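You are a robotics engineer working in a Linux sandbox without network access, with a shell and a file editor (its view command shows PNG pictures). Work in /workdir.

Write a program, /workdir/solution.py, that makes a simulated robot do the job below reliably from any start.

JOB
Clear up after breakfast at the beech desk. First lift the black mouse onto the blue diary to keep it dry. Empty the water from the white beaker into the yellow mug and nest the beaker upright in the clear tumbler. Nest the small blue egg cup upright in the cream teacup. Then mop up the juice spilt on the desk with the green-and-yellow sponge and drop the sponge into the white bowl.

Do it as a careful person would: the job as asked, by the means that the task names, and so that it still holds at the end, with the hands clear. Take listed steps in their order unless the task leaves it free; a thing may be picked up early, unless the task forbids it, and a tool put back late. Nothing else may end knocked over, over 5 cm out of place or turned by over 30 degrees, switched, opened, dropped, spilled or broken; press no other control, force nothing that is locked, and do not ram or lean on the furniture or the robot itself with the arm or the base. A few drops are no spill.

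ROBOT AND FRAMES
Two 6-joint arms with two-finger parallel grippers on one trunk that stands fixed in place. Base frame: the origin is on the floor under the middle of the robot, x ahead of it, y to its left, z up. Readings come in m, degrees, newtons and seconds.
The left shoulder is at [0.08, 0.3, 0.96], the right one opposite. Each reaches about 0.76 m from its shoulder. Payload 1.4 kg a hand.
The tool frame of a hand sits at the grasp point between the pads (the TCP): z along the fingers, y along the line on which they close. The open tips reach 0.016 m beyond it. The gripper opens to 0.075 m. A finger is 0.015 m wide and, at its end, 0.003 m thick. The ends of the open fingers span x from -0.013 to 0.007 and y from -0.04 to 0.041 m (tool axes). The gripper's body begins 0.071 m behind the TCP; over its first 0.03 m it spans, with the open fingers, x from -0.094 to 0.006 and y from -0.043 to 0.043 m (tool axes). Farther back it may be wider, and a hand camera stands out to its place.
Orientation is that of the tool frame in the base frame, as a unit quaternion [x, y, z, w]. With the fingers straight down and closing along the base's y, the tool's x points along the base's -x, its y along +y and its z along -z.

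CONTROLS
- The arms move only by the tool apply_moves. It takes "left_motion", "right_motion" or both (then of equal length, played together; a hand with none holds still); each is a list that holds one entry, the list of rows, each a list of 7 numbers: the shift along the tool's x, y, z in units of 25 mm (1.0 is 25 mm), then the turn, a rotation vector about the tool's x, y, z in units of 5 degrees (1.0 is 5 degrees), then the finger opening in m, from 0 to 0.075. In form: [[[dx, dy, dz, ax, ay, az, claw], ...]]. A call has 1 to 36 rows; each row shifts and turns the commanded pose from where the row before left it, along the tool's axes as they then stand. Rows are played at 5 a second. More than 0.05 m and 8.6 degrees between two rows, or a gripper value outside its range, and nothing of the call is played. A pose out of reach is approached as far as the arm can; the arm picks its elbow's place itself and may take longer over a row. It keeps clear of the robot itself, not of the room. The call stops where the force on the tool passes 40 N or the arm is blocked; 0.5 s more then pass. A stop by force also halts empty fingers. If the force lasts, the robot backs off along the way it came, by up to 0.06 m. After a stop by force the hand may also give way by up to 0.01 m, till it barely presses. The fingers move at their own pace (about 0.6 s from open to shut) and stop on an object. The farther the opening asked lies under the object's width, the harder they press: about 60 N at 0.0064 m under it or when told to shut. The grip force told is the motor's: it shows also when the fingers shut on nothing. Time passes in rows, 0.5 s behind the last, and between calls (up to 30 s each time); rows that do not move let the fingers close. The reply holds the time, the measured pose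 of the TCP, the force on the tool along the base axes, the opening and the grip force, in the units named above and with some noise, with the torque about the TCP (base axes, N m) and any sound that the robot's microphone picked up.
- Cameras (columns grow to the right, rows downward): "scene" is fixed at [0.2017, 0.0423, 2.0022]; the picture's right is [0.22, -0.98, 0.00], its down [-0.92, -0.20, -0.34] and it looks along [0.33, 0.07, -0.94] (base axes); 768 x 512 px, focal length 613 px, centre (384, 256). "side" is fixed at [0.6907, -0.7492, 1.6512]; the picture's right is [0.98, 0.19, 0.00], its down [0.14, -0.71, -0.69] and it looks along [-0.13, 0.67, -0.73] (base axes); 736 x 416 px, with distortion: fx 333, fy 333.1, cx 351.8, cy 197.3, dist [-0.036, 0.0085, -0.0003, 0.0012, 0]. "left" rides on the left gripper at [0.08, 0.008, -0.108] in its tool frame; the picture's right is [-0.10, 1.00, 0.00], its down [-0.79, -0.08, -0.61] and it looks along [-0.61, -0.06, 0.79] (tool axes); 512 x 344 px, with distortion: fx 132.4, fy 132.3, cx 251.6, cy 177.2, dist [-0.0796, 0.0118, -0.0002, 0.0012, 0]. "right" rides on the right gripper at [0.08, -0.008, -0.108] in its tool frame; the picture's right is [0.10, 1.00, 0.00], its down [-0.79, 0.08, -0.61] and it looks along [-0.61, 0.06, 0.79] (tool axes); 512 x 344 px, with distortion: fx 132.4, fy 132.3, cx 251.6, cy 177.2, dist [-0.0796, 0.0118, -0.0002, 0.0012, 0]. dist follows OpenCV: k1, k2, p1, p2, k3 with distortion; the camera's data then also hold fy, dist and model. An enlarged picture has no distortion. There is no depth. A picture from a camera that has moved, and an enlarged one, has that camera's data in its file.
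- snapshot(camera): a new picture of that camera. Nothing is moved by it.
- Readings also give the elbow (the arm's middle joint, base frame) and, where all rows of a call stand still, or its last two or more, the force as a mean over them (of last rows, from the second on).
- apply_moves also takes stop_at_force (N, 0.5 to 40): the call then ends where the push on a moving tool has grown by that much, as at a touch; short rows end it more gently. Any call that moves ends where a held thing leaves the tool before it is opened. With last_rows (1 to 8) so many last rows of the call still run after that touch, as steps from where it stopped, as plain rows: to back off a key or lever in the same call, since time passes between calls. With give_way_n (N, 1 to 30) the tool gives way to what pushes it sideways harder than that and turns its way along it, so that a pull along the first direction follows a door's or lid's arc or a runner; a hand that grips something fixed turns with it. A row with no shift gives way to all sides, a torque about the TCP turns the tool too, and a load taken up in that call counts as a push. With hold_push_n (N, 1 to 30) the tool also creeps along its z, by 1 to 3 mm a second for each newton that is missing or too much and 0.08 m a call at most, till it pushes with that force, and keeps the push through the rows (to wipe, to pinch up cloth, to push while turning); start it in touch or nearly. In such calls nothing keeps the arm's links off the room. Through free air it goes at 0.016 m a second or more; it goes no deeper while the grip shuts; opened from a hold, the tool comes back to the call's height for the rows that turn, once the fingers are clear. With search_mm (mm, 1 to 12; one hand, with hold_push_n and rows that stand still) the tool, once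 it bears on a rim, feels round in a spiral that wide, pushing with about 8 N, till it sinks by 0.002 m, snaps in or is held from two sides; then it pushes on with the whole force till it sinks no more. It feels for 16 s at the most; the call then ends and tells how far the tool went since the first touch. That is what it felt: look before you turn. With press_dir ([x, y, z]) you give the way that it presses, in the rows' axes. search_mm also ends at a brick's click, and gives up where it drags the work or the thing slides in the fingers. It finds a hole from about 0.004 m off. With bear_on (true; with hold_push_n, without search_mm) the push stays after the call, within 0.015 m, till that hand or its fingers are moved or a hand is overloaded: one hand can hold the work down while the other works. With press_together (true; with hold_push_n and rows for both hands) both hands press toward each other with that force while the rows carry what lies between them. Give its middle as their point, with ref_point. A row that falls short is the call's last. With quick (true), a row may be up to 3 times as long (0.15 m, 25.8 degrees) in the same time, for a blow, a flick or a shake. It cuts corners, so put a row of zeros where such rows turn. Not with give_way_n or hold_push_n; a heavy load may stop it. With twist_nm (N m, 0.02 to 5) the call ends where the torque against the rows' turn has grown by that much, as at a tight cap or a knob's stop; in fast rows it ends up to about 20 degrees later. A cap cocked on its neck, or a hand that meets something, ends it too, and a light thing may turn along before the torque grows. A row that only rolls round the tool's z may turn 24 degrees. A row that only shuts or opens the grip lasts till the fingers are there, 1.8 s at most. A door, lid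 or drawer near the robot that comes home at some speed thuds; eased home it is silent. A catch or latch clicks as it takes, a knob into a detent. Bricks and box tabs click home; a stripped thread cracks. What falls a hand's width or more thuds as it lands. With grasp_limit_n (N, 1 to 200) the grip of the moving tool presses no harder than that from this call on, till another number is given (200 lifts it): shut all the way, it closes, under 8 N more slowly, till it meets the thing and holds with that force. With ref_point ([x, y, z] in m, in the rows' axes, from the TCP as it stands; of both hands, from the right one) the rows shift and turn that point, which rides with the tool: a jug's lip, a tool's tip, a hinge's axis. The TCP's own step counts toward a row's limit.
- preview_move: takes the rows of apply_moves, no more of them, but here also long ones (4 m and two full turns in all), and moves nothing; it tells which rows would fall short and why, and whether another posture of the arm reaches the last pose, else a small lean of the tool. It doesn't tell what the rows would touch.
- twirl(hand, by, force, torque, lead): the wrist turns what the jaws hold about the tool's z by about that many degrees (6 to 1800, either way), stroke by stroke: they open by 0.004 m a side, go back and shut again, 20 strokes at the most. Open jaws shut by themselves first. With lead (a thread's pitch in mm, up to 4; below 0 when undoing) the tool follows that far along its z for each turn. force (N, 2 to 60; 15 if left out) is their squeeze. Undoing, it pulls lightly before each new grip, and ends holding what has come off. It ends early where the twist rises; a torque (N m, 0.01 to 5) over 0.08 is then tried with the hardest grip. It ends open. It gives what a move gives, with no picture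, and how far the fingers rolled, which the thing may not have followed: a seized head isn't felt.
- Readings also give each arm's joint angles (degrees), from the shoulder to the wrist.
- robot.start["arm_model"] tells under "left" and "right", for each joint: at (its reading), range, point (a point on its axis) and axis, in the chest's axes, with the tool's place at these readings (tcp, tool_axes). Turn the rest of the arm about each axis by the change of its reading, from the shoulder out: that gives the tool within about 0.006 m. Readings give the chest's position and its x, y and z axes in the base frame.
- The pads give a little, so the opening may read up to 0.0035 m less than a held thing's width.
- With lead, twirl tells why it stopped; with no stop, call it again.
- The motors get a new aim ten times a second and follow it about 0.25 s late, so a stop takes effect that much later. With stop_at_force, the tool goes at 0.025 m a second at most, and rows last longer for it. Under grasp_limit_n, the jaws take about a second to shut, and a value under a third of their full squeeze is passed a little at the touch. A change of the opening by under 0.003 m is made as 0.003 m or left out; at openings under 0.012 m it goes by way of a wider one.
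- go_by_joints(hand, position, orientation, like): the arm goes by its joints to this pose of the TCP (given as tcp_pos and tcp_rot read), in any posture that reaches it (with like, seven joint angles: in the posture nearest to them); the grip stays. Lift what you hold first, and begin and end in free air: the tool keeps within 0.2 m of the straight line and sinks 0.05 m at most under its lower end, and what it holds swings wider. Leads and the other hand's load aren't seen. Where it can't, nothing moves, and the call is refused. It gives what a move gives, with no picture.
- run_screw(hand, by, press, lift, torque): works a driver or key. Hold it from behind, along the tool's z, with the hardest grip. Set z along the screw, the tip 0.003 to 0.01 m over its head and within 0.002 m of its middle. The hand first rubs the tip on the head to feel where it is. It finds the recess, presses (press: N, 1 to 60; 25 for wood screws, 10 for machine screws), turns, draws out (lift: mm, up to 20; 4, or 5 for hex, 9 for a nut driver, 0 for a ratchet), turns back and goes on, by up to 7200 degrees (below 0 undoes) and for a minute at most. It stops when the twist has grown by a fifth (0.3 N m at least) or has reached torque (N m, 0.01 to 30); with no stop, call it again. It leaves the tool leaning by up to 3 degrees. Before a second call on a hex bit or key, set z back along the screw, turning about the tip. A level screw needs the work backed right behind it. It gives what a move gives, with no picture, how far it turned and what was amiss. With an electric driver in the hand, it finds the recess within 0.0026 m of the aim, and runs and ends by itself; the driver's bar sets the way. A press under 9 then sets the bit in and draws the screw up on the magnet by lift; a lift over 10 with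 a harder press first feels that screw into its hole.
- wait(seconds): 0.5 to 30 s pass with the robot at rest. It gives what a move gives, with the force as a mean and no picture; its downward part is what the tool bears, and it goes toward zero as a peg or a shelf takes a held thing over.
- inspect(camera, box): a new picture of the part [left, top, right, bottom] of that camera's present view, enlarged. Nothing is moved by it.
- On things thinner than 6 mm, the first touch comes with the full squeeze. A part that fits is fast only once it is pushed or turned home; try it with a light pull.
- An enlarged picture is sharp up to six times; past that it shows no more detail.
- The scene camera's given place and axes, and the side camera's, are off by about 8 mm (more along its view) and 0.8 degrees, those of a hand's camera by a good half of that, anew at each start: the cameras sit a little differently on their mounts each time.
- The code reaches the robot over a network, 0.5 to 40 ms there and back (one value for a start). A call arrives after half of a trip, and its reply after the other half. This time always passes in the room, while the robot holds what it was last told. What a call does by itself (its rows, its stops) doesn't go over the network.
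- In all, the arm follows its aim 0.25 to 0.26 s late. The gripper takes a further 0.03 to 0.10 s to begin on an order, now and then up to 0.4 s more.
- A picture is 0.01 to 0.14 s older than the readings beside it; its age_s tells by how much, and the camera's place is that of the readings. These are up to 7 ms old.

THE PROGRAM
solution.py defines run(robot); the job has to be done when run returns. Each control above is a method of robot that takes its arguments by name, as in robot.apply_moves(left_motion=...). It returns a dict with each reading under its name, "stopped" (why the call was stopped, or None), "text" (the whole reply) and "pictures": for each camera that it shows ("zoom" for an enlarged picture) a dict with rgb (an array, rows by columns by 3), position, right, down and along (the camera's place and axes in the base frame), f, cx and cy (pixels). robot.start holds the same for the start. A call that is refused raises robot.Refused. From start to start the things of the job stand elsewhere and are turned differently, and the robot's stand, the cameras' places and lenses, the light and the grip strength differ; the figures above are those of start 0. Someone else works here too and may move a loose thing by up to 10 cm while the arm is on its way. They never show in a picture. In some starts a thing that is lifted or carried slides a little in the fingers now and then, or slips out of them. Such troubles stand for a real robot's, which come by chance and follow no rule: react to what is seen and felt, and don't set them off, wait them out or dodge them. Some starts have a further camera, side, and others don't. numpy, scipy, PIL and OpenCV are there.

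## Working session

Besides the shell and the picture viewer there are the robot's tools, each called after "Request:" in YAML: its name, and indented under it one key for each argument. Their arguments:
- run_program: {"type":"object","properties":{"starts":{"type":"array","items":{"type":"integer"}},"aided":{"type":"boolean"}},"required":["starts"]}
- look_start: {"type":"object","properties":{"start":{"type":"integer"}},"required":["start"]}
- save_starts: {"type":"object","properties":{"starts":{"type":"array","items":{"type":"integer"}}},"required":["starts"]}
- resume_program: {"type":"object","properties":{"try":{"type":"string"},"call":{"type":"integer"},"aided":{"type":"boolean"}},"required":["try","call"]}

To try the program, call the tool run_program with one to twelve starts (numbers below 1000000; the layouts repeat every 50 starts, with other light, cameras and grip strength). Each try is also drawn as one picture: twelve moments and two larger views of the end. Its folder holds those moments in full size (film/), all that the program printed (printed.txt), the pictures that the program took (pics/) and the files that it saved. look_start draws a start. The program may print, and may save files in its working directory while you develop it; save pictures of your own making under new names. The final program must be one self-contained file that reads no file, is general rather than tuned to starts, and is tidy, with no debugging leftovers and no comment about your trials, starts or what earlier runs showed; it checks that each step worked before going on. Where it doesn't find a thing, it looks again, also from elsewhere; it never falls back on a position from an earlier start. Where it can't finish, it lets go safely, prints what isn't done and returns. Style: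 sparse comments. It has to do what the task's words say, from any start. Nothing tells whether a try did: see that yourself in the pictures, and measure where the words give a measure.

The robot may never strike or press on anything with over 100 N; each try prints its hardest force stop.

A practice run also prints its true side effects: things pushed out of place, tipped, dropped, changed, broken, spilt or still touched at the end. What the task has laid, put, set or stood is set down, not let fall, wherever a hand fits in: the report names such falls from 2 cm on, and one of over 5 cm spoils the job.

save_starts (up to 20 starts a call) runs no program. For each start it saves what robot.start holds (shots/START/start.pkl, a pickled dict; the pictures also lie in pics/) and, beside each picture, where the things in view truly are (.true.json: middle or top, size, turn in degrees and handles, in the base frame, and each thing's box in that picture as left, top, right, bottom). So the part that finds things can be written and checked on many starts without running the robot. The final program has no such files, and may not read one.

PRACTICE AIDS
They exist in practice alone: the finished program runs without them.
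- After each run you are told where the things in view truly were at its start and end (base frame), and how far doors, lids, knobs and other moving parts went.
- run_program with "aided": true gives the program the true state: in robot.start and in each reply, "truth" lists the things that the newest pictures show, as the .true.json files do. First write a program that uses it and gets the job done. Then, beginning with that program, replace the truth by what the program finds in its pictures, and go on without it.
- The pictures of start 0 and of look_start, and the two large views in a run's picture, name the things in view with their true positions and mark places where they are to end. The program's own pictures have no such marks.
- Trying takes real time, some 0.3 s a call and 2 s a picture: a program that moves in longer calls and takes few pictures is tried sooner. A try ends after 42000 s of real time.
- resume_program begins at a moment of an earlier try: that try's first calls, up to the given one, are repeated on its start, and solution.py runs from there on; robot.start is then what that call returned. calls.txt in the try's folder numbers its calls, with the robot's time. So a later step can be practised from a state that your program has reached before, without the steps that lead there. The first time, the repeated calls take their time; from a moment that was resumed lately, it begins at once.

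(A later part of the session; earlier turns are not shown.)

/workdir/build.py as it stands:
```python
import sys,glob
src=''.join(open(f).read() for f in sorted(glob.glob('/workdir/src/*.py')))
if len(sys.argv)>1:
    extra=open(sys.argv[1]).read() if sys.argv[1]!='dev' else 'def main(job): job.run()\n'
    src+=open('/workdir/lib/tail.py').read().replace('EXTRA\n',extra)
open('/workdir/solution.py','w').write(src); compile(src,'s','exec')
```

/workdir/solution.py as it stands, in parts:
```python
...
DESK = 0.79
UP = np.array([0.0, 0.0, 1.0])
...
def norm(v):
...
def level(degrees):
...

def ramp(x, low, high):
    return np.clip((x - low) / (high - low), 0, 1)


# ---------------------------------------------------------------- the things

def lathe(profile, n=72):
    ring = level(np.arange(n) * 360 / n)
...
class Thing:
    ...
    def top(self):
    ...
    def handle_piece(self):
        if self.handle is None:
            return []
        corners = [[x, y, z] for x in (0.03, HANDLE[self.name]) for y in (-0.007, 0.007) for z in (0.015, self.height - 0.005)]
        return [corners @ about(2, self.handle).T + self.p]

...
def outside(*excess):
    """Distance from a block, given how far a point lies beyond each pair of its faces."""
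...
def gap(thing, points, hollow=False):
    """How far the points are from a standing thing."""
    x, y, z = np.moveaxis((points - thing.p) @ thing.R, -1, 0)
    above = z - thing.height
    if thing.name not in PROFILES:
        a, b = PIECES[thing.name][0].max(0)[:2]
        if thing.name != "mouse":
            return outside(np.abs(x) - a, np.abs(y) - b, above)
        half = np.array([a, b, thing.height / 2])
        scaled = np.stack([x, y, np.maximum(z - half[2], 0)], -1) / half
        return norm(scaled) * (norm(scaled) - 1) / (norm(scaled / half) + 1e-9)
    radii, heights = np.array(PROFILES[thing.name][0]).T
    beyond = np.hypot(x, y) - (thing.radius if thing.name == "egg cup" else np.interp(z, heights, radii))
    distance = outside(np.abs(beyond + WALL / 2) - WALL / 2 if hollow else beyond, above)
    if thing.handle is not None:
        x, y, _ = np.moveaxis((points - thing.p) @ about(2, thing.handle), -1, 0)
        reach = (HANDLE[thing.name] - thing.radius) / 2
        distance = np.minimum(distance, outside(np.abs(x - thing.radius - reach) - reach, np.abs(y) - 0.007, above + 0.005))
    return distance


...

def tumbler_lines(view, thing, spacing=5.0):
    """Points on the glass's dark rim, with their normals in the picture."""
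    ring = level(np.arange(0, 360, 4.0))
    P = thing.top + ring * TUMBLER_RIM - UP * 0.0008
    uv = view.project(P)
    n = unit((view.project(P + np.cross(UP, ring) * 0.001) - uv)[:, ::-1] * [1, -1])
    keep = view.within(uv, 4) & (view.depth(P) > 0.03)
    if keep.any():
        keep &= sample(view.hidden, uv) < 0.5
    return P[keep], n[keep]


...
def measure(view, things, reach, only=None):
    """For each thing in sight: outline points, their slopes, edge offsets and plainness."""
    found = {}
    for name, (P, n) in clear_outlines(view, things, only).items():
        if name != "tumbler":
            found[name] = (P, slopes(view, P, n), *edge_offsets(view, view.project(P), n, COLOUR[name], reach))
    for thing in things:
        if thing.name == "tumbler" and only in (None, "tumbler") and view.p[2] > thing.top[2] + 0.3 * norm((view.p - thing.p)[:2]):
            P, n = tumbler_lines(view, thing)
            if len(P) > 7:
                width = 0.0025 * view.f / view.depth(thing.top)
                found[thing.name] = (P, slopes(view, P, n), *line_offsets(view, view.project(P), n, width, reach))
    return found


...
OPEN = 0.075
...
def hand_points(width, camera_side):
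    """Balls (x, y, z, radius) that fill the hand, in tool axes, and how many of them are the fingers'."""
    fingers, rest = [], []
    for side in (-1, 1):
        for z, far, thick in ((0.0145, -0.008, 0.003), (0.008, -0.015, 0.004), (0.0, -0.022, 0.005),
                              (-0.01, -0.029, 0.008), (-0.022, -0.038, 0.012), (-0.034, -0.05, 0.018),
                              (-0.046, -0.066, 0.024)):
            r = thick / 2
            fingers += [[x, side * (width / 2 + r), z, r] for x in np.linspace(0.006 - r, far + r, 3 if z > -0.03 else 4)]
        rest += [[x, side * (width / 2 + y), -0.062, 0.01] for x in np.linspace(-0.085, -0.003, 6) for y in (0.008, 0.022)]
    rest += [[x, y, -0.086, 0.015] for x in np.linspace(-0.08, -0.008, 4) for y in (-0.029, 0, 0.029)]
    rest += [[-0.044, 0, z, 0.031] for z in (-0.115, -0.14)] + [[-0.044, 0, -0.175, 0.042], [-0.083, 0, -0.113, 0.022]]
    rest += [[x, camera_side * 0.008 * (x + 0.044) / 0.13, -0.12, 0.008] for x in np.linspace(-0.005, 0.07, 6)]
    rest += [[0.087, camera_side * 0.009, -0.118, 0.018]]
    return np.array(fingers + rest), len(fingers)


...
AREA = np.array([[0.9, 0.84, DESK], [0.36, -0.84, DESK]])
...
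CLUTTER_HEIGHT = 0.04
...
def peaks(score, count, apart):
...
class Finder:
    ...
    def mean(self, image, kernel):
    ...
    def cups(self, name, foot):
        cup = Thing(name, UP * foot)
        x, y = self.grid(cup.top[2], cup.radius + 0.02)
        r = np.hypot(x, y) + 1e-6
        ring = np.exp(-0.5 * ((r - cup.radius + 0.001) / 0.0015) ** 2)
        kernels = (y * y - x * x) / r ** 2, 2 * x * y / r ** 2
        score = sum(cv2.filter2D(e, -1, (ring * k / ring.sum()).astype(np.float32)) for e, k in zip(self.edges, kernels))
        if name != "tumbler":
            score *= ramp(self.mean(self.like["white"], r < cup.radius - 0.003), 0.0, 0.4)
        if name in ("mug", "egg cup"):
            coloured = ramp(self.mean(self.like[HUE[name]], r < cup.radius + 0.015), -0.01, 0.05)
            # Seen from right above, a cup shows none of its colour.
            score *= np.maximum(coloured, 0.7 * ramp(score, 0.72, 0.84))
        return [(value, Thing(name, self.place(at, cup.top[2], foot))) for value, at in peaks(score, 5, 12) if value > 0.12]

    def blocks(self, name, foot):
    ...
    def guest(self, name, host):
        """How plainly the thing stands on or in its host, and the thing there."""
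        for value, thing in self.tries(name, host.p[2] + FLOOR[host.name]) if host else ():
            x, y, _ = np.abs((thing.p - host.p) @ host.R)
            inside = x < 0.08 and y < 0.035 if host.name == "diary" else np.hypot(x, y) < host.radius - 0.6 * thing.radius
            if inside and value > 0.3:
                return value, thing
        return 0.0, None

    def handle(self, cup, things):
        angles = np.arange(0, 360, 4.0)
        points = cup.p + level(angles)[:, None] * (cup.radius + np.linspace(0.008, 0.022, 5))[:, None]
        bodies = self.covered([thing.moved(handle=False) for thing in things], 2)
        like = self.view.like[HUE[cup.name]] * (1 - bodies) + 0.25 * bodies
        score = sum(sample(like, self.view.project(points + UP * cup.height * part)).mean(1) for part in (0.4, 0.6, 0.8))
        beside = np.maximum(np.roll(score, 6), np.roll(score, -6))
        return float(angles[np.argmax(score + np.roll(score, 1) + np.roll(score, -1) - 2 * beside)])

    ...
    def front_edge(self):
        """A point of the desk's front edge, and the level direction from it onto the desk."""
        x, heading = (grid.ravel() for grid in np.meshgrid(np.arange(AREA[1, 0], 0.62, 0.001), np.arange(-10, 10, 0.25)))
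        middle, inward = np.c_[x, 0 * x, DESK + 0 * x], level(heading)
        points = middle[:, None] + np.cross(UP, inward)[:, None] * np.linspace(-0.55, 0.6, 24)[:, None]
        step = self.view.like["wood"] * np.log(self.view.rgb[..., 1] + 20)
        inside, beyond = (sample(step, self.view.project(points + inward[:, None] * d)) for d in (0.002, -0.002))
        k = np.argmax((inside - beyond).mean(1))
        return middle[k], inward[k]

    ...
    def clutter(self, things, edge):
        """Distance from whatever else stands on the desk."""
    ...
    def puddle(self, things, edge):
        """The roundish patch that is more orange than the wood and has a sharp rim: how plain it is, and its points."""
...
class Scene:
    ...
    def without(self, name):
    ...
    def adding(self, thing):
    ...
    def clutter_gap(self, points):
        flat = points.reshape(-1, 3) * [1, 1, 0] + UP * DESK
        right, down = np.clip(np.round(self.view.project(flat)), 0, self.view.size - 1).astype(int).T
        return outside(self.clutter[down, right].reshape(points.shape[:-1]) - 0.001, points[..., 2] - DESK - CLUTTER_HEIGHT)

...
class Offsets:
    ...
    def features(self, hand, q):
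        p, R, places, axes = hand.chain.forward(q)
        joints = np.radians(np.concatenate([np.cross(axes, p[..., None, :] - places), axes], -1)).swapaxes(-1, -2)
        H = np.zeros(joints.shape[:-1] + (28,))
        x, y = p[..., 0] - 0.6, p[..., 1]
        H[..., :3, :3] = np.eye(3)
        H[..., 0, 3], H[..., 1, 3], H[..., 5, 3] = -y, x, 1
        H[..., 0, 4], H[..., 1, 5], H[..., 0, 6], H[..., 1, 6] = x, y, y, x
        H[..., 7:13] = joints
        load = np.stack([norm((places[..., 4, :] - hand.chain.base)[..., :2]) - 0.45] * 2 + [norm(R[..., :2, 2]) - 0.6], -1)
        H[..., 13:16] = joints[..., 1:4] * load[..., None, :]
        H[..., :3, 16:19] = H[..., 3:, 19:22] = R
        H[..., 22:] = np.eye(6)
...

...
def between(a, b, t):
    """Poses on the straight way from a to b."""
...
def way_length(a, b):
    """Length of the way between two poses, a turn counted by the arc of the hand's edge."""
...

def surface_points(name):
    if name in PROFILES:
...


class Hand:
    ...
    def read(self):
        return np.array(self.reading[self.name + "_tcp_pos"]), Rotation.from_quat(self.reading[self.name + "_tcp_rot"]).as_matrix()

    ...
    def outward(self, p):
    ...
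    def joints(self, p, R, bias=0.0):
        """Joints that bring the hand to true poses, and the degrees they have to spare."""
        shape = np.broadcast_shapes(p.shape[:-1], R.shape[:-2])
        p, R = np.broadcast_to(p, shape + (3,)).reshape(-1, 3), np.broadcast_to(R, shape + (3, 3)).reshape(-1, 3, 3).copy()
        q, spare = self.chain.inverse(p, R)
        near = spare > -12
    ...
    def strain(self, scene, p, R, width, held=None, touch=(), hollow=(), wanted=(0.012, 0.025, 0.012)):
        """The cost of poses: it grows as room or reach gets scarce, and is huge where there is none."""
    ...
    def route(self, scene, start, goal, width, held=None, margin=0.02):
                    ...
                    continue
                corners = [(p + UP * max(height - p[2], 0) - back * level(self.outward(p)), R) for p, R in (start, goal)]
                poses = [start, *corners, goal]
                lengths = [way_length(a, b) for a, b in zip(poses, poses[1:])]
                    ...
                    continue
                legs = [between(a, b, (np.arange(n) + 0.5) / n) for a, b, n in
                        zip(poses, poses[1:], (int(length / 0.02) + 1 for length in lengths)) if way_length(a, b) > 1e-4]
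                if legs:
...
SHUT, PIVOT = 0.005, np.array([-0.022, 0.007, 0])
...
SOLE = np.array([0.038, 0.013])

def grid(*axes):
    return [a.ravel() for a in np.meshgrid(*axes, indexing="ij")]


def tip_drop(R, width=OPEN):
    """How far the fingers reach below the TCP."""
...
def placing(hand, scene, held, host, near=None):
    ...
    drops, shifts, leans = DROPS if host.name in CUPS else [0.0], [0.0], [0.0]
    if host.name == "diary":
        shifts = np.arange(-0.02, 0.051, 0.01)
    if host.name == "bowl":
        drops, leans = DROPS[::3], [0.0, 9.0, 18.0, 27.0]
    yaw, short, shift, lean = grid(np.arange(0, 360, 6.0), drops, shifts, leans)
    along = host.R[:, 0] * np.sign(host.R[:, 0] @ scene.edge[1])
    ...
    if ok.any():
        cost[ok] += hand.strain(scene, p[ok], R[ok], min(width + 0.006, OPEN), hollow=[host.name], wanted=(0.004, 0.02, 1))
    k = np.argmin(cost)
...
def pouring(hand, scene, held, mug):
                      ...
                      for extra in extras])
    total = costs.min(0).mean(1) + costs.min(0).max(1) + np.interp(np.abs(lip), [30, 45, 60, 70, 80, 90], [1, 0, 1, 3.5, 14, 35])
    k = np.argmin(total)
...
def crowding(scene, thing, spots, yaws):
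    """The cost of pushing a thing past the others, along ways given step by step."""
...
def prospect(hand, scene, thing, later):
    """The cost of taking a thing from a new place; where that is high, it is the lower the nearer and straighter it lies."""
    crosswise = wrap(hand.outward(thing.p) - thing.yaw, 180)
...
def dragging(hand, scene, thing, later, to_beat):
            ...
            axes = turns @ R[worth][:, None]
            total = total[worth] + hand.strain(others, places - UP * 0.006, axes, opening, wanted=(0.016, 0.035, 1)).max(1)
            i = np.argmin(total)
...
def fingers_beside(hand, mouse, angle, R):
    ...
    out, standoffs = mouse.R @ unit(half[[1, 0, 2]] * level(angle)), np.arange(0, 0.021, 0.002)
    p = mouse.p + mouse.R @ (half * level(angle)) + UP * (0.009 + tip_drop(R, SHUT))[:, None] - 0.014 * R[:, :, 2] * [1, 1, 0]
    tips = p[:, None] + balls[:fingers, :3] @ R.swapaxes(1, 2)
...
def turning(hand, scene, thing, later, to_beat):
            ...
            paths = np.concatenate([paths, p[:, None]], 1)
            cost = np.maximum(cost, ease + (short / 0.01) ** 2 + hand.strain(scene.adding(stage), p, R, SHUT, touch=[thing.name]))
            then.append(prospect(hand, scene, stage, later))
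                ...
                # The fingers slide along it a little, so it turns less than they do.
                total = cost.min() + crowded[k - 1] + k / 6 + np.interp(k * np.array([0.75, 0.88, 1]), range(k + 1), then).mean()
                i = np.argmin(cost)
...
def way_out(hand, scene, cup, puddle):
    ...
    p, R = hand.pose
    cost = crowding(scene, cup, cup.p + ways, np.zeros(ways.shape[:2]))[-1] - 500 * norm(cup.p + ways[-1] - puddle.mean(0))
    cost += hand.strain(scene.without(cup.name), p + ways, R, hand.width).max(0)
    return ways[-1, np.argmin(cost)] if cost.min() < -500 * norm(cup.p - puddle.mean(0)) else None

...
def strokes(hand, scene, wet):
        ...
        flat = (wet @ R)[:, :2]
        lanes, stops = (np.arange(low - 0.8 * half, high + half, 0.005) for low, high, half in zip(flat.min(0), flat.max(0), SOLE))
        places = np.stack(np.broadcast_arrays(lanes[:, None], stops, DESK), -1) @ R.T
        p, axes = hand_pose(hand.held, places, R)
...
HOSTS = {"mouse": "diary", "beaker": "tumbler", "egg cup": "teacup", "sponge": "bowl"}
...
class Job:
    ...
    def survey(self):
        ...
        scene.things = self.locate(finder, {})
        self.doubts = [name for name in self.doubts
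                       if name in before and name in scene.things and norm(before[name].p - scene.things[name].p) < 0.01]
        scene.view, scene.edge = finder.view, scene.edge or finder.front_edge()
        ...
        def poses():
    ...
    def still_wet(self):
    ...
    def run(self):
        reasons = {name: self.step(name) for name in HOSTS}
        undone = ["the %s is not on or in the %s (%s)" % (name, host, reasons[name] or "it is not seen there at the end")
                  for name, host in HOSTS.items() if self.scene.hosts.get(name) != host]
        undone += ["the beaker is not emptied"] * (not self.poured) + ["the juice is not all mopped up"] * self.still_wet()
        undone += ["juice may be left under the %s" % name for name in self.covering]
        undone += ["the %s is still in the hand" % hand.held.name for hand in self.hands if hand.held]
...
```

```bash
cd /workdir && export OMP_NUM_THREADS=1 && cp -r src src_027 && python3 - <<'E'
import glob
files={f:open(f).read() for f in glob.glob('src/*.py')}
def r(old,new):
    hits=[f for f in files if old in files[f]]
    assert len(hits)==1 and files[hits[0]].count(old)==1,(old,hits)
    files[hits[0]]=files[hits[0]].replace(old,new)
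r('def tumbler_lines(view, thing, spacing=5.0):','def tumbler_lines(view, thing):')
r('''for y in (-0.007, 0.007) for z in (0.015, self.height - 0.005)]''','''for y in (-0.007, 0.007)
                   for z in (0.015, self.height - 0.005)]''')
r('''        distance = np.minimum(distance, outside(np.abs(x - thing.radius - reach) - reach, np.abs(y) - 0.007, above + 0.005))''',
'''        handle = outside(np.abs(x - thing.radius - reach) - reach, np.abs(y) - 0.007, above + 0.005)
        distance = np.minimum(distance, handle)''')
r('''        if thing.name == "tumbler" and only in (None, "tumbler") and view.p[2] > thing.top[2] + 0.3 * norm((view.p - thing.p)[:2]):''',
'''        from_above = view.p[2] > thing.top[2] + 0.3 * norm((view.p - thing.p)[:2])
        if thing.name == "tumbler" and only in (None, "tumbler") and from_above:''')
r('''            fingers += [[x, side * (width / 2 + r), z, r] for x in np.linspace(0.006 - r, far + r, 3 if z > -0.03 else 4)]''',
'''            across = np.linspace(0.006 - r, far + r, 3 if z > -0.03 else 4)
            fingers += [[x, side * (width / 2 + r), z, r] for x in across]''')
r('''for x in np.linspace(-0.085, -0.003, 6) for y in (0.008, 0.022)]''','''for x in np.linspace(-0.085, -0.003, 6)
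                 for y in (0.008, 0.022)]''')
r('''.astype(np.float32)) for e, k in zip(self.edges, kernels))''','''.astype(np.float32))
                    for e, k in zip(self.edges, kernels))''')
r('''cup.top[2], foot))) for value, at in peaks(score, 5, 12) if value > 0.12]''','''cup.top[2], foot)))
                for value, at in peaks(score, 5, 12) if value > 0.12]''')
r('''            inside = x < 0.08 and y < 0.035 if host.name == "diary" else np.hypot(x, y) < host.radius - 0.6 * thing.radius
''','''            if host.name == "diary":
                inside = x < 0.08 and y < 0.035
            else:
                inside = np.hypot(x, y) < host.radius - 0.6 * thing.radius
''')
r(''' * part)).mean(1) for part in (0.4, 0.6, 0.8))''',''' * part)).mean(1)
                    for part in (0.4, 0.6, 0.8))''')
r('''        x, heading = (grid.ravel() for grid in np.meshgrid(np.arange(AREA[1, 0], 0.62, 0.001), np.arange(-10, 10, 0.25)))''',
'''        heading, x = grid(np.arange(-10, 10, 0.25), np.arange(AREA[1, 0], 0.62, 0.001))''')
r('''        return outside(self.clutter[down, right].reshape(points.shape[:-1]) - 0.001, points[..., 2] - DESK - CLUTTER_HEIGHT)''',
'''        beside = self.clutter[down, right].reshape(points.shape[:-1]) - 0.001
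        return outside(beside, points[..., 2] - DESK - CLUTTER_HEIGHT)''')
r('''        load = np.stack([norm((places[..., 4, :] - hand.chain.base)[..., :2]) - 0.45] * 2 + [norm(R[..., :2, 2]) - 0.6], -1)''',
'''        lever = norm((places[..., 4, :] - hand.chain.base)[..., :2]) - 0.45
        load = np.stack([lever, lever, norm(R[..., :2, 2]) - 0.6], -1)''')
r('''        return np.array(self.reading[self.name + "_tcp_pos"]), Rotation.from_quat(self.reading[self.name + "_tcp_rot"]).as_matrix()''',
'''        place, quaternion = self.reading[self.name + "_tcp_pos"], self.reading[self.name + "_tcp_rot"]
        return np.array(place), Rotation.from_quat(quaternion).as_matrix()''')
r('''        shape = np.broadcast_shapes(p.shape[:-1], R.shape[:-2])
        p, R = np.broadcast_to(p, shape + (3,)).reshape(-1, 3), np.broadcast_to(R, shape + (3, 3)).reshape(-1, 3, 3).copy()
''','''        shape, p, R = listed(p, R)
''')
r('''        shape = np.broadcast_shapes(p.shape[:-1], R.shape[:-2])
        p, R = np.broadcast_to(p, shape + (3,)).reshape(-1, 3), np.broadcast_to(R, shape + (3, 3)).reshape(-1, 3, 3)
''','''        shape, p, R = listed(p, R)
''')
r('''def surface_points(name):''','''def listed(p, R):
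    """The shape of an array of poses, and their places and axes as plain lists."""
    shape = np.broadcast_shapes(p.shape[:-1], R.shape[:-2])
    return shape, np.broadcast_to(p, shape + (3,)).reshape(-1, 3), np.broadcast_to(R, shape + (3, 3)).reshape(-1, 3, 3)


def surface_points(name):''')
r('''level(self.outward(p)), R) for p, R in (start, goal)]''','''level(self.outward(p)), R)
                           for p, R in (start, goal)]''')
r('''                legs = [between(a, b, (np.arange(n) + 0.5) / n) for a, b, n in
                        zip(poses, poses[1:], (int(length / 0.02) + 1 for length in lengths)) if way_length(a, b) > 1e-4]''',
'''                counts = [int(length / 0.02) + 1 for length in lengths]
                legs = [between(a, b, (np.arange(n) + 0.5) / n)
                        for a, b, n in zip(poses, poses[1:], counts) if way_length(a, b) > 1e-4]''')
r('''        cost[ok] += hand.strain(scene, p[ok], R[ok], min(width + 0.006, OPEN), hollow=[host.name], wanted=(0.004, 0.02, 1))''',
'''        opened = min(width + 0.006, OPEN)
        cost[ok] += hand.strain(scene, p[ok], R[ok], opened, hollow=[host.name], wanted=(0.004, 0.02, 1))''')
r('''    total = costs.min(0).mean(1) + costs.min(0).max(1) + np.interp(np.abs(lip), [30, 45, 60, 70, 80, 90], [1, 0, 1, 3.5, 14, 35])''',
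'''    by_fingers = np.interp(np.abs(lip), [30, 45, 60, 70, 80, 90], [1, 0, 1, 3.5, 14, 35])
    total = costs.min(0).mean(1) + costs.min(0).max(1) + by_fingers''')
r('''"""The cost of taking a thing from a new place; where that is high, it is the lower the nearer and straighter it lies."""''',
'''"""The cost of taking a thing from a new place, or of nudging it again: the less, the nearer and straighter."""''')
r('''            total = total[worth] + hand.strain(others, places - UP * 0.006, axes, opening, wanted=(0.016, 0.035, 1)).max(1)''',
'''            strain = hand.strain(others, places - UP * 0.006, axes, opening, wanted=(0.016, 0.035, 1))
            total = total[worth] + strain.max(1)''')
r('''    p = mouse.p + mouse.R @ (half * level(angle)) + UP * (0.009 + tip_drop(R, SHUT))[:, None] - 0.014 * R[:, :, 2] * [1, 1, 0]''',
'''    touch = mouse.p + mouse.R @ (half * level(angle))
    p = touch + UP * (0.009 + tip_drop(R, SHUT))[:, None] - 0.014 * R[:, :, 2] * [1, 1, 0]''')
r('''            cost = np.maximum(cost, ease + (short / 0.01) ** 2 + hand.strain(scene.adding(stage), p, R, SHUT, touch=[thing.name]))''',
'''            strain = hand.strain(scene.adding(stage), p, R, SHUT, touch=[thing.name])
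            cost = np.maximum(cost, ease + (short / 0.01) ** 2 + strain)''')
r('''                total = cost.min() + crowded[k - 1] + k / 6 + np.interp(k * np.array([0.75, 0.88, 1]), range(k + 1), then).mean()''',
'''                outcome = np.interp(k * np.array([0.75, 0.88, 1]), range(k + 1), then).mean()
                total = cost.min() + crowded[k - 1] + k / 6 + outcome''')
r('''    cost = crowding(scene, cup, cup.p + ways, np.zeros(ways.shape[:2]))[-1] - 500 * norm(cup.p + ways[-1] - puddle.mean(0))
    cost += hand.strain(scene.without(cup.name), p + ways, R, hand.width).max(0)
    return ways[-1, np.argmin(cost)] if cost.min() < -500 * norm(cup.p - puddle.mean(0)) else None''',
'''    gain = norm(cup.p + ways[-1] - puddle.mean(0)) - norm(cup.p - puddle.mean(0))
    cost = crowding(scene, cup, cup.p + ways, np.zeros(ways.shape[:2]))[-1] - 500 * gain
    cost += hand.strain(scene.without(cup.name), p + ways, R, hand.width).max(0)
    return ways[-1, np.argmin(cost)] if cost.min() < 0 else None''')
r('''high + half, 0.005) for low, high, half in zip(flat.min(0), flat.max(0), SOLE))''','''high + half, 0.005)
                        for low, high, half in zip(flat.min(0), flat.max(0), SOLE))''')
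r('''        self.doubts = [name for name in self.doubts
                       if name in before and name in scene.things and norm(before[name].p - scene.things[name].p) < 0.01]''',
'''        self.doubts = [name for name in self.doubts if name in before and name in scene.things
                       and norm(before[name].p - scene.things[name].p) < 0.01]''')
r('''        undone = ["the %s is not on or in the %s (%s)" % (name, host, reasons[name] or "it is not seen there at the end")
                  for name, host in HOSTS.items() if self.scene.hosts.get(name) != host]
        undone += ["the beaker is not emptied"] * (not self.poured) + ["the juice is not all mopped up"] * self.still_wet()
''','''        undone = ["the %s is not on or in the %s (%s)" % (name, host, reasons[name] or "it is no longer seen there")
                  for name, host in HOSTS.items() if self.scene.hosts.get(name) != host]
        if not self.poured:
            undone.append("the beaker is not emptied")
        if self.still_wet():
            undone.append("the juice is not all mopped up")
''')
r('''def grid(*axes):
    return [a.ravel() for a in np.meshgrid(*axes, indexing="ij")]


''','')
r('''def ramp(x, low, high):
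    return np.clip((x - low) / (high - low), 0, 1)
''','''def ramp(x, low, high):
    return np.clip((x - low) / (high - low), 0, 1)


def grid(*axes):
    return [a.ravel() for a in np.meshgrid(*axes, indexing="ij")]
''')
for f,s in files.items(): open(f,'w').write(s)
E
python3 build.py && awk 'length>120' solution.py | wc -l && python3 tools/plan_all.py 1 2 10 17 23 > /tmp/new.txt 2>&1; mv src src_new; cp -r src_027 src; python3 tools/plan_all.py 1 2 10 17 23 > /tmp/old.txt 2>&1; rm -r src; mv src_new src; diff <(sed 's/ [0-9]*s$//' /tmp/old.txt) <(sed 's/ [0-9]*s$//' /tmp/new.txt) && echo same; cut -c1-200 /tmp/new.txt; python3 /tmp/t.py | sed 's/.*| //' | head -2; python3 build.py exp/e7.py
```

```text
0
same
1  | mou r  9.8 N o5 p40 tw 60 d77 h-15 roll90 out-41 | spo l 17.5 N o56 p55 tw-45 d117 11s
2  | mou r 59.9 N o5 p45 tw 20 d29 h-22 roll-0 out-49 [no egg: r 14.2 N o5 p60 tw 90 d115 h15 roll60 out30] | spo l 13.2 N o56 p60 tw-30 d106 6s
10  | mou r  5.3 N o5 p45 tw 30 d45 h0 roll0 out-4 | bea l 29.6 p65 b0 pour42.8 lip-90 | spo l  5.7 N o30 p55 tw  0 d100 7s
17  | bea l 16.7 p75 b0 pour7.9 lip68 | spo l  6.7 N o56 p55 tw-30 d76 13s
23  | mou r 60.6 N o5 p50 tw 20 d28 h45 roll-30 out-40 [no egg: r  9.0 N o5 p60 tw 80 d104 h15 roll60 out26] | spo l 26.3 N o56 p60 tw 45 d110 7s
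[-0.    -0.042  0.   ] 0.01s
[ 0.007 -0.041  0.   ] 0.01s
```

```bash
cd /workdir && cp -r src src_028
```

```text
(no output)
```

Request:
run_program:
  starts: [107,62,151,158,164,168,174,182]
  aided: true

```text
start 107: the program ran to its end; ended at 255 s after 194 calls; force stops 0; side effects: none; picture: runs/028_start107/film.png
truly, at the start (base frame, m): computer mouse middle [0.64, -0.26, 0.81], turned -90.0 degrees; diary middle [0.525, -0.387, 0.8], turned 2.0 degrees; tape water cup middle [0.652, 0.035, 0.835], turned 92.0 degrees; mug middle [0.541, 0.036, 0.837], turned -122.0 degrees; tumbler middle [0.552, 0.242, 0.836], turned 113.0 degrees; egg cup middle [0.646, -0.177, 0.821], turned -142.0 degrees; teacup middle [0.501, -0.145, 0.821], turned -81.0 degrees; sponge middle [0.658, 0.264, 0.806]; cereal bowl middle [0.591, 0.58, 0.824], turned 85.0 degrees; audio lead middle [0.726, -0.301, 0.792]; keyboard key y middle [0.768, 0.216, 0.817], slid to -0.0 (shut 0.0, open 0.002); keyboard space key middle [0.743, 0.132, 0.818], slid to -0.0 (shut 0.0, open 0.002); keyboard key x middle [0.768, 0.196, 0.817], slid to -0.0 (shut 0.0, open 0.002); keyboard key c middle [0.768, 0.177, 0.818], slid to -0.0 (shut 0.0, open 0.002); keyboard minus key middle [0.751, -0.133, 0.82], slid to -0.0 (shut 0.0, open 0.002); keyboard key v middle [0.768, 0.157, 0.818], slid to -0.0 (shut 0.0, open 0.002)
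truly, at the end (base frame, m): computer mouse middle [0.534, -0.392, 0.83], turned -85.0 degrees; diary middle [0.525, -0.387, 0.8], turned 14.0 degrees; tape water cup middle [0.554, 0.242, 0.847], turned 120.0 degrees; mug middle [0.541, 0.036, 0.837], turned -122.0 degrees; tumbler middle [0.552, 0.242, 0.836], turned 113.0 degrees; egg cup middle [0.5, -0.133, 0.828], turned -149.0 degrees; teacup middle [0.501, -0.145, 0.821], turned -81.0 degrees; sponge middle [0.593, 0.581, 0.83]; cereal bowl middle [0.591, 0.58, 0.824], turned 85.0 degrees
truly, parts that move: keyboard key y slides from 0 (shut) to 2 (open) mm: -0 at the start, -0 to -0 on the way, -0 at the end; keyboard space key slides from 0 (shut) to 2 (open) mm: -0 at the start, -0 to -0 on the way, -0 at the end; keyboard key x slides from 0 (shut) to 2 (open) mm: -0 at the start, -0 to -0 on the way, -0 at the end; keyboard key c slides from 0 (shut) to 2 (open) mm: -0 at the start, -0 to -0 on the way, -0 at the end; keyboard minus key slides from 0 (shut) to 2 (open) mm: -0 at the start, -0 to -0 on the way, -0 at the end; keyboard key v slides from 0 (shut) to 2 (open) mm: -0 at the start, -0 to -0 on the way, -0 at the end; keyboard plus key slides from 0 (shut) to 2 (open) mm: -0 at the start, -0 to -0 on the way, -0 at the end; keyboard right key slides from 0 (shut) to 2 (open) mm: -0 at the start, -0 to -0 on the way, -0 at the end
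All done.
sim 255 real 3783

start 62: the program ran to its end; ended at 249 s after 205 calls; force stops 0; side effects: none; picture: runs/028_start62/film.png
truly, at the start (base frame, m): computer mouse middle [0.64, -0.36, 0.81], turned -90.0 degrees; diary middle [0.525, -0.487, 0.8], turned 2.0 degrees; tape water cup middle [0.577, 0.058, 0.835], turned 0.0 degrees; mug middle [0.514, -0.052, 0.837], turned -142.0 degrees; tumbler middle [0.57, 0.16, 0.836], turned -90.0 degrees; egg cup middle [0.533, -0.33, 0.821], turned 17.0 degrees; teacup middle [0.634, -0.209, 0.821], turned -112.0 degrees; sponge middle [0.676, 0.231, 0.806]; cereal bowl middle [0.535, 0.494, 0.824], turned -17.0 degrees; memory stick dock middle [0.76, 0.48, 0.802], turned -90.0 degrees; keyboard key y middle [0.768, 0.116, 0.817], slid to -0.0 (shut 0.0, open 0.002); amplifier middle [0.634, 0.59, 0.696], turned -90.0 degrees; keyboard key x middle [0.768, 0.096, 0.817], slid to -0.0 (shut 0.0, open 0.002); audio lead middle [0.726, -0.401, 0.792]; keyboard key a middle [0.791, 0.123, 0.817], slid to -0.0 (shut 0.0, open 0.002); keyboard key c middle [0.768, 0.077, 0.818], slid to -0.0 (shut 0.0, open 0.002)
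truly, at the end (base frame, m): computer mouse middle [0.537, -0.488, 0.83], turned -91.0 degrees; diary middle [0.525, -0.487, 0.8], turned 7.0 degrees; tape water cup middle [0.572, 0.16, 0.847], turned -5.0 degrees; mug middle [0.514, -0.052, 0.837], turned -142.0 degrees; tumbler middle [0.57, 0.16, 0.836], turned -90.0 degrees; egg cup middle [0.639, -0.198, 0.828], turned 29.0 degrees; teacup middle [0.635, -0.209, 0.821], turned -112.0 degrees; sponge middle [0.536, 0.494, 0.83]; cereal bowl middle [0.535, 0.494, 0.824], turned -17.0 degrees; audio lead middle [0.726, -0.401, 0.792]
truly, parts that move: keyboard key y slides from 0 (shut) to 2 (open) mm: -0 at the start, -0 to -0 on the way, -0 at the end; keyboard key x slides from 0 (shut) to 2 (open) mm: -0 at the start, -0 to -0 on the way, -0 at the end; keyboard key a slides from 0 (shut) to 2 (open) mm: -0 at the start, -0 to -0 on the way, -0 at the end; keyboard key c slides from 0 (shut) to 2 (open) mm: -0 at the start, -0 to -0 on the way, -0 at the end; keyboard key s slides from 0 (shut) to 2 (open) mm: -0 at the start, -0 to -0 on the way, -0 at the end; keyboard space key slides from 0 (shut) to 2 (open) mm: -0 at the start, -0 to -0 on the way, -0 at the end; keyboard key v slides from 0 (shut) to 2 (open) mm: -0 at the start, -0 to -0 on the way, -0 at the end; keyboard minus key slides from 0 (shut) to 2 (open) mm: -0 at the start, -0 to -0 on the way, -0 at the end
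All done.
sim 248 real 3919

start 151: the program ran to its end; ended at 342 s after 255 calls; force stops 0; side effects: none; picture: runs/028_start151/film.png
truly, at the start (base frame, m): computer mouse middle [0.686, -0.252, 0.81], turned -169.0 degrees; diary middle [0.575, -0.387, 0.8], turned 2.0 degrees; tape water cup middle [0.589, 0.162, 0.835], turned 160.0 degrees; mug middle [0.648, 0.048, 0.837], turned 154.0 degrees; tumbler middle [0.588, 0.265, 0.836], turned -3.0 degrees; egg cup middle [0.597, -0.241, 0.821], turned -22.0 degrees; teacup middle [0.676, -0.103, 0.821], turned -25.0 degrees; sponge middle [0.72, 0.327, 0.806]; cereal bowl middle [0.662, 0.578, 0.824], turned 4.0 degrees; audio lead middle [0.776, -0.301, 0.792]; keyboard key y middle [0.818, 0.216, 0.817], slid to -0.0 (shut 0.0, open 0.002); keyboard space key middle [0.793, 0.132, 0.818], slid to -0.0 (shut 0.0, open 0.002); keyboard key x middle [0.818, 0.196, 0.817], slid to -0.0 (shut 0.0, open 0.002); keyboard minus key middle [0.801, -0.133, 0.82], slid to -0.0 (shut 0.0, open 0.002); keyboard key c middle [0.818, 0.177, 0.818], slid to -0.0 (shut 0.0, open 0.002)
truly, at the end (base frame, m): computer mouse middle [0.595, -0.384, 0.83], turned -92.0 degrees; diary middle [0.575, -0.387, 0.8], turned -1.0 degrees; tape water cup middle [0.592, 0.264, 0.847], turned 154.0 degrees; mug middle [0.648, 0.048, 0.837], turned 154.0 degrees; tumbler middle [0.588, 0.265, 0.836], turned -2.0 degrees; egg cup middle [0.665, -0.098, 0.828], turned -10.0 degrees; teacup middle [0.676, -0.103, 0.821], turned -25.0 degrees; sponge middle [0.662, 0.577, 0.83]; cereal bowl middle [0.662, 0.578, 0.824], turned 4.0 degrees
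truly, parts that move: keyboard key y slides from 0 (shut) to 2 (open) mm: -0 at the start, -0 to -0 on the way, -0 at the end; keyboard space key slides from 0 (shut) to 2 (open) mm: -0 at the start, -0 to -0 on the way, -0 at the end; keyboard key x slides from 0 (shut) to 2 (open) mm: -0 at the start, -0 to -0 on the way, -0 at the end; keyboard minus key slides from 0 (shut) to 2 (open) mm: -0 at the start, -0 to -0 on the way, -0 at the end; keyboard key c slides from 0 (shut) to 2 (open) mm: -0 at the start, -0 to -0 on the way, -0 at the end; keyboard key v slides from 0 (shut) to 2 (open) mm: -0 at the start, -0 to -0 on the way, -0 at the end; keyboard key a slides from 0 (shut) to 2 (open) mm: -0 at the start, -0 to -0 on the way, -0 at the end; keyboard key s slides from 0 (shut) to 2 (open) mm: -0 at the start, -0 to -0 on the way, -0 at the end
All done.
sim 342 real 4653

start 158: the program ran to its end; ended at 228 s after 181 calls; force stops 0; side effects: none; picture: runs/028_start158/film.png
truly, at the start (base frame, m): computer mouse middle [0.639, -0.239, 0.81], turned 106.0 degrees; diary middle [0.525, -0.387, 0.8], turned 2.0 degrees; tape water cup middle [0.66, 0.095, 0.835], turned 12.0 degrees; mug middle [0.528, 0.088, 0.837], turned 146.0 degrees; tumbler middle [0.528, 0.234, 0.836], turned -91.0 degrees; egg cup middle [0.526, -0.245, 0.821], turned -108.0 degrees; teacup middle [0.651, -0.108, 0.821], turned -82.0 degrees; sponge middle [0.701, 0.381, 0.806]; cereal bowl middle [0.621, 0.56, 0.824], turned -167.0 degrees; audio lead middle [0.726, -0.301, 0.792]; keyboard key y middle [0.768, 0.216, 0.817], slid to -0.0 (shut 0.0, open 0.002); keyboard space key middle [0.743, 0.132, 0.818], slid to -0.0 (shut 0.0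, open 0.002); keyboard key x middle [0.768, 0.196, 0.817], slid to -0.0 (shut 0.0, open 0.002); keyboard key c middle [0.768, 0.177, 0.818], slid to -0.0 (shut 0.0, open 0.002); keyboard minus key middle [0.751, -0.133, 0.82], slid to -0.0 (shut 0.0, open 0.002); keyboard key v middle [0.768, 0.157, 0.818], slid to -0.0 (shut 0.0, open 0.002)
truly, at the end (base frame, m): computer mouse middle [0.536, -0.388, 0.83], turned 89.0 degrees; diary middle [0.525, -0.387, 0.8], turned 7.0 degrees; tape water cup middle [0.531, 0.234, 0.847], turned 21.0 degrees; mug middle [0.528, 0.088, 0.837], turned 146.0 degrees; tumbler middle [0.528, 0.234, 0.836], turned -90.0 degrees; egg cup middle [0.649, -0.096, 0.828], turned -97.0 degrees; teacup middle [0.651, -0.108, 0.821], turned -82.0 degrees; sponge middle [0.623, 0.561, 0.83]; cereal bowl middle [0.621, 0.56, 0.824], turned -167.0 degrees
truly, parts that move: keyboard key y slides from 0 (shut) to 2 (open) mm: -0 at the start, -0 to -0 on the way, -0 at the end; keyboard space key slides from 0 (shut) to 2 (open) mm: -0 at the start, -0 to -0 on the way, -0 at the end; keyboard key x slides from 0 (shut) to 2 (open) mm: -0 at the start, -0 to -0 on the way, -0 at the end; keyboard key c slides from 0 (shut) to 2 (open) mm: -0 at the start, -0 to -0 on the way, -0 at the end; keyboard minus key slides from 0 (shut) to 2 (open) mm: -0 at the start, -0 to -0 on the way, -0 at the end; keyboard key v slides from 0 (shut) to 2 (open) mm: -0 at the start, -0 to -0 on the way, -0 at the end; keyboard plus key slides from 0 (shut) to 2 (open) mm: -0 at the start, -0 to -0 on the way, -0 at the end; keyboard right key slides from 0 (shut) to 2 (open) mm: -0 at the start, -0 to -0 on the way, -0 at the end
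All done.
sim 228 real 3298

start 164: the program ran to its end; ended at 315 s after 243 calls; force stops 0; side effects: none; picture: runs/028_start164/film.png
truly, at the start (base frame, m): computer mouse middle [0.64, -0.187, 0.81], turned 179.0 degrees; diary middle [0.525, -0.387, 0.8], turned 2.0 degrees; tape water cup middle [0.661, 0.165, 0.835], turned 62.0 degrees; mug middle [0.534, 0.08, 0.837], turned -179.0 degrees; tumbler middle [0.531, 0.255, 0.836], turned 68.0 degrees; egg cup middle [0.502, -0.265, 0.821], turned -137.0 degrees; teacup middle [0.608, -0.056, 0.821], turned 5.0 degrees; sponge middle [0.706, 0.33, 0.806]; cereal bowl middle [0.605, 0.62, 0.824], turned -138.0 degrees; audio lead middle [0.726, -0.301, 0.792]; keyboard key y middle [0.768, 0.216, 0.817], slid to -0.0 (shut 0.0, open 0.002); keyboard space key middle [0.743, 0.132, 0.818], slid to -0.0 (shut 0.0, open 0.002); keyboard key x middle [0.768, 0.196, 0.817], slid to -0.0 (shut 0.0, open 0.002); keyboard minus key middle [0.751, -0.133, 0.82], slid to -0.0 (shut 0.0, open 0.002); keyboard key c middle [0.768, 0.177, 0.818], slid to -0.0 (shut 0.0, open 0.002); keyboard key v middle [0.768, 0.157, 0.818], slid to -0.0 (shut 0.0, open 0.002)
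truly, at the end (base frame, m): computer mouse middle [0.537, -0.388, 0.83], turned 91.0 degrees; diary middle [0.525, -0.387, 0.8], turned 6.0 degrees; tape water cup middle [0.529, 0.254, 0.847], turned 52.0 degrees; mug middle [0.534, 0.08, 0.837], turned -179.0 degrees; tumbler middle [0.531, 0.255, 0.836], turned 68.0 degrees; egg cup middle [0.596, -0.056, 0.828], turned -115.0 degrees; teacup middle [0.608, -0.056, 0.821], turned 4.0 degrees; sponge middle [0.606, 0.621, 0.83]; cereal bowl middle [0.605, 0.62, 0.824], turned -138.0 degrees
truly, parts that move: keyboard key y slides from 0 (shut) to 2 (open) mm: -0 at the start, -0 to -0 on the way, -0 at the end; keyboard space key slides from 0 (shut) to 2 (open) mm: -0 at the start, -0 to -0 on the way, -0 at the end; keyboard key x slides from 0 (shut) to 2 (open) mm: -0 at the start, -0 to -0 on the way, -0 at the end; keyboard minus key slides from 0 (shut) to 2 (open) mm: -0 at the start, -0 to -0 on the way, -0 at the end; keyboard key c slides from 0 (shut) to 2 (open) mm: -0 at the start, -0 to -0 on the way, -0 at the end; keyboard key v slides from 0 (shut) to 2 (open) mm: -0 at the start, -0 to -0 on the way, -0 at the end; keyboard plus key slides from 0 (shut) to 2 (open) mm: -0 at the start, -0 to -0 on the way, -0 at the end; keyboard right key slides from 0 (shut) to 2 (open) mm: -0 at the start, -0 to -0 on the way, -0 at the end
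All done.
sim 314 real 4384

start 168: the program ran to its end; ended at 267 s after 217 calls; force stops 0; side effects: none; picture: runs/028_start168/film.png
truly, at the start (base frame, m): computer mouse middle [0.64, -0.31, 0.81], turned -90.0 degrees; diary middle [0.525, -0.437, 0.8], turned 2.0 degrees; tape water cup middle [0.615, 0.116, 0.835], turned 1.0 degrees; mug middle [0.615, -0.024, 0.837], turned 177.0 degrees; tumbler middle [0.626, 0.211, 0.836], turned -174.0 degrees; egg cup middle [0.519, -0.329, 0.821], turned -76.0 degrees; teacup middle [0.53, -0.179, 0.821], turned 7.0 degrees; sponge middle [0.694, 0.388, 0.806]; cereal bowl middle [0.522, 0.492, 0.824], turned 9.0 degrees; audio lead middle [0.726, -0.351, 0.792]; keyboard minus key middle [0.751, -0.183, 0.82], slid to -0.0 (shut 0.0, open 0.002); keyboard plus key middle [0.751, -0.143, 0.82], slid to -0.0 (shut 0.0, open 0.002); keyboard key y middle [0.768, 0.166, 0.817], slid to -0.0 (shut 0.0, open 0.002); keyboard key x middle [0.768, 0.146, 0.817], slid to -0.0 (shut 0.0, open 0.002); keyboard right key middle [0.779, -0.183, 0.82], slid to -0.0 (shut 0.0, open 0.002); keyboard space key middle [0.743, 0.082, 0.818], slid to -0.0 (shut 0.0, open 0.002)
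truly, at the end (base frame, m): computer mouse middle [0.534, -0.44, 0.83], turned -89.0 degrees; diary middle [0.525, -0.437, 0.8], turned 9.0 degrees; tape water cup middle [0.628, 0.211, 0.847], turned -1.0 degrees; mug middle [0.615, -0.024, 0.837], turned 177.0 degrees; tumbler middle [0.626, 0.211, 0.836], turned -174.0 degrees; egg cup middle [0.518, -0.179, 0.828], turned -61.0 degrees; teacup middle [0.53, -0.179, 0.821], turned 7.0 degrees; sponge middle [0.523, 0.492, 0.83]; cereal bowl middle [0.522, 0.492, 0.824], turned 9.0 degrees
truly, parts that move: keyboard minus key slides from 0 (shut) to 2 (open) mm: -0 at the start, -0 to -0 on the way, -0 at the end; keyboard plus key slides from 0 (shut) to 2 (open) mm: -0 at the start, -0 to -0 on the way, -0 at the end; keyboard key y slides from 0 (shut) to 2 (open) mm: -0 at the start, -0 to -0 on the way, -0 at the end; keyboard key x slides from 0 (shut) to 2 (open) mm: -0 at the start, -0 to -0 on the way, -0 at the end; keyboard right key slides from 0 (shut) to 2 (open) mm: -0 at the start, -0 to -0 on the way, -0 at the end; keyboard space key slides from 0 (shut) to 2 (open) mm: -0 at the start, -0 to -0 on the way, -0 at the end; keyboard left key slides from 0 (shut) to 2 (open) mm: -0 at the start, -0 to -0 on the way, -0 at the end; keyboard down key slides from 0 (shut) to 2 (open) mm: -0 at the start, -0 to -0 on the way, -0 at the end
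All done.
sim 267 real 3751

start 174: the program ran to its end; ended at 239 s after 185 calls; force stops 0; side effects: none; picture: runs/028_start174/film.png
truly, at the start (base frame, m): computer mouse middle [0.638, -0.274, 0.81], turned -81.0 degrees; diary middle [0.525, -0.387, 0.8], turned 2.0 degrees; tape water cup middle [0.543, 0.203, 0.835], turned 48.0 degrees; mug middle [0.646, -0.06, 0.837], turned -92.0 degrees; tumbler middle [0.648, 0.254, 0.836], turned -91.0 degrees; egg cup middle [0.635, -0.182, 0.821], turned 6.0 degrees; teacup middle [0.514, -0.033, 0.821], turned -141.0 degrees; sponge middle [0.677, 0.389, 0.806]; cereal bowl middle [0.6, 0.618, 0.824], turned 155.0 degrees; audio lead middle [0.726, -0.301, 0.792]; keyboard key y middle [0.768, 0.216, 0.817], slid to -0.0 (shut 0.0, open 0.002); keyboard space key middle [0.743, 0.132, 0.818], slid to -0.0 (shut 0.0, open 0.002); keyboard key x middle [0.768, 0.196, 0.817], slid to -0.0 (shut 0.0, open 0.002); keyboard key c middle [0.768, 0.177, 0.818], slid to -0.0 (shut 0.0, open 0.002); keyboard minus key middle [0.751, -0.133, 0.82], slid to -0.0 (shut 0.0, open 0.002); keyboard key v middle [0.768, 0.157, 0.818], slid to -0.0 (shut 0.0, open 0.002)
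truly, at the end (base frame, m): computer mouse middle [0.528, -0.39, 0.83], turned -90.0 degrees; diary middle [0.525, -0.387, 0.8], turned 8.0 degrees; tape water cup middle [0.651, 0.254, 0.847], turned 52.0 degrees; mug middle [0.646, -0.06, 0.837], turned -92.0 degrees; tumbler middle [0.648, 0.254, 0.836], turned -91.0 degrees; egg cup middle [0.523, -0.026, 0.828], turned 24.0 degrees; teacup middle [0.514, -0.033, 0.821], turned -141.0 degrees; sponge middle [0.601, 0.619, 0.83]; cereal bowl middle [0.6, 0.618, 0.824], turned 155.0 degrees
truly, parts that move: keyboard key y slides from 0 (shut) to 2 (open) mm: -0 at the start, -0 to -0 on the way, -0 at the end; keyboard space key slides from 0 (shut) to 2 (open) mm: -0 at the start, -0 to -0 on the way, -0 at the end; keyboard key x slides from 0 (shut) to 2 (open) mm: -0 at the start, -0 to -0 on the way, -0 at the end; keyboard key c slides from 0 (shut) to 2 (open) mm: -0 at the start, -0 to -0 on the way, -0 at the end; keyboard minus key slides from 0 (shut) to 2 (open) mm: -0 at the start, -0 to -0 on the way, -0 at the end; keyboard key v slides from 0 (shut) to 2 (open) mm: -0 at the start, -0 to -0 on the way, -0 at the end; keyboard plus key slides from 0 (shut) to 2 (open) mm: -0 at the start, -0 to -0 on the way, -0 at the end; keyboard right key slides from 0 (shut) to 2 (open) mm: -0 at the start, -0 to -0 on the way, -0 at the end
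All done.
sim 238 real 3445

start 182: the program ran to its end; ended at 255 s after 199 calls; force stops 0; side effects: none; picture: runs/028_start182/film.png
truly, at the start (base frame, m): computer mouse middle [0.604, -0.251, 0.81], turned -89.0 degrees; diary middle [0.525, -0.387, 0.8], turned 2.0 degrees; tape water cup middle [0.591, 0.156, 0.835], turned 123.0 degrees; mug middle [0.57, 0.043, 0.837], turned -162.0 degrees; tumbler middle [0.63, 0.263, 0.836], turned 93.0 degrees; egg cup middle [0.485, -0.219, 0.821], turned 87.0 degrees; teacup middle [0.601, -0.13, 0.821], turned 61.0 degrees; sponge middle [0.699, 0.434, 0.806]; cereal bowl middle [0.555, 0.52, 0.824], turned -92.0 degrees; audio lead middle [0.726, -0.301, 0.792]; keyboard key y middle [0.768, 0.216, 0.817], slid to -0.0 (shut 0.0, open 0.002); keyboard space key middle [0.743, 0.132, 0.818], slid to -0.0 (shut 0.0, open 0.002); keyboard key x middle [0.768, 0.196, 0.817], slid to -0.0 (shut 0.0, open 0.002); keyboard key c middle [0.768, 0.177, 0.818], slid to -0.0 (shut 0.0, open 0.002); keyboard minus key middle [0.751, -0.133, 0.82], slid to -0.0 (shut 0.0, open 0.002); keyboard key v middle [0.768, 0.157, 0.818], slid to -0.0 (shut 0.0, open 0.002)
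truly, at the end (base frame, m): computer mouse middle [0.535, -0.388, 0.83], turned -90.0 degrees; diary middle [0.525, -0.387, 0.8], turned 6.0 degrees; tape water cup middle [0.631, 0.263, 0.847], turned 131.0 degrees; mug middle [0.57, 0.043, 0.837], turned -162.0 degrees; tumbler middle [0.63, 0.263, 0.836], turned 93.0 degrees; egg cup middle [0.594, -0.14, 0.828], turned 94.0 degrees; teacup middle [0.601, -0.13, 0.821], turned 61.0 degrees; sponge middle [0.555, 0.521, 0.83]; cereal bowl middle [0.555, 0.52, 0.824], turned -92.0 degrees; audio lead middle [0.726, -0.301, 0.792]
truly, parts that move: keyboard key y slides from 0 (shut) to 2 (open) mm: -0 at the start, -0 to -0 on the way, -0 at the end; keyboard space key slides from 0 (shut) to 2 (open) mm: -0 at the start, -0 to -0 on the way, -0 at the end; keyboard key x slides from 0 (shut) to 2 (open) mm: -0 at the start, -0 to -0 on the way, -0 at the end; keyboard key c slides from 0 (shut) to 2 (open) mm: -0 at the start, -0 to -0 on the way, -0 at the end; keyboard minus key slides from 0 (shut) to 2 (open) mm: -0 at the start, -0 to -0 on the way, -0 at the end; keyboard key v slides from 0 (shut) to 2 (open) mm: -0 at the start, -0 to -0 on the way, -0 at the end; keyboard plus key slides from 0 (shut) to 2 (open) mm: -0 at the start, -0 to -0 on the way, -0 at the end; keyboard right key slides from 0 (shut) to 2 (open) mm: -0 at the start, -0 to -0 on the way, -0 at the end
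All done.
sim 255 real 3577
```

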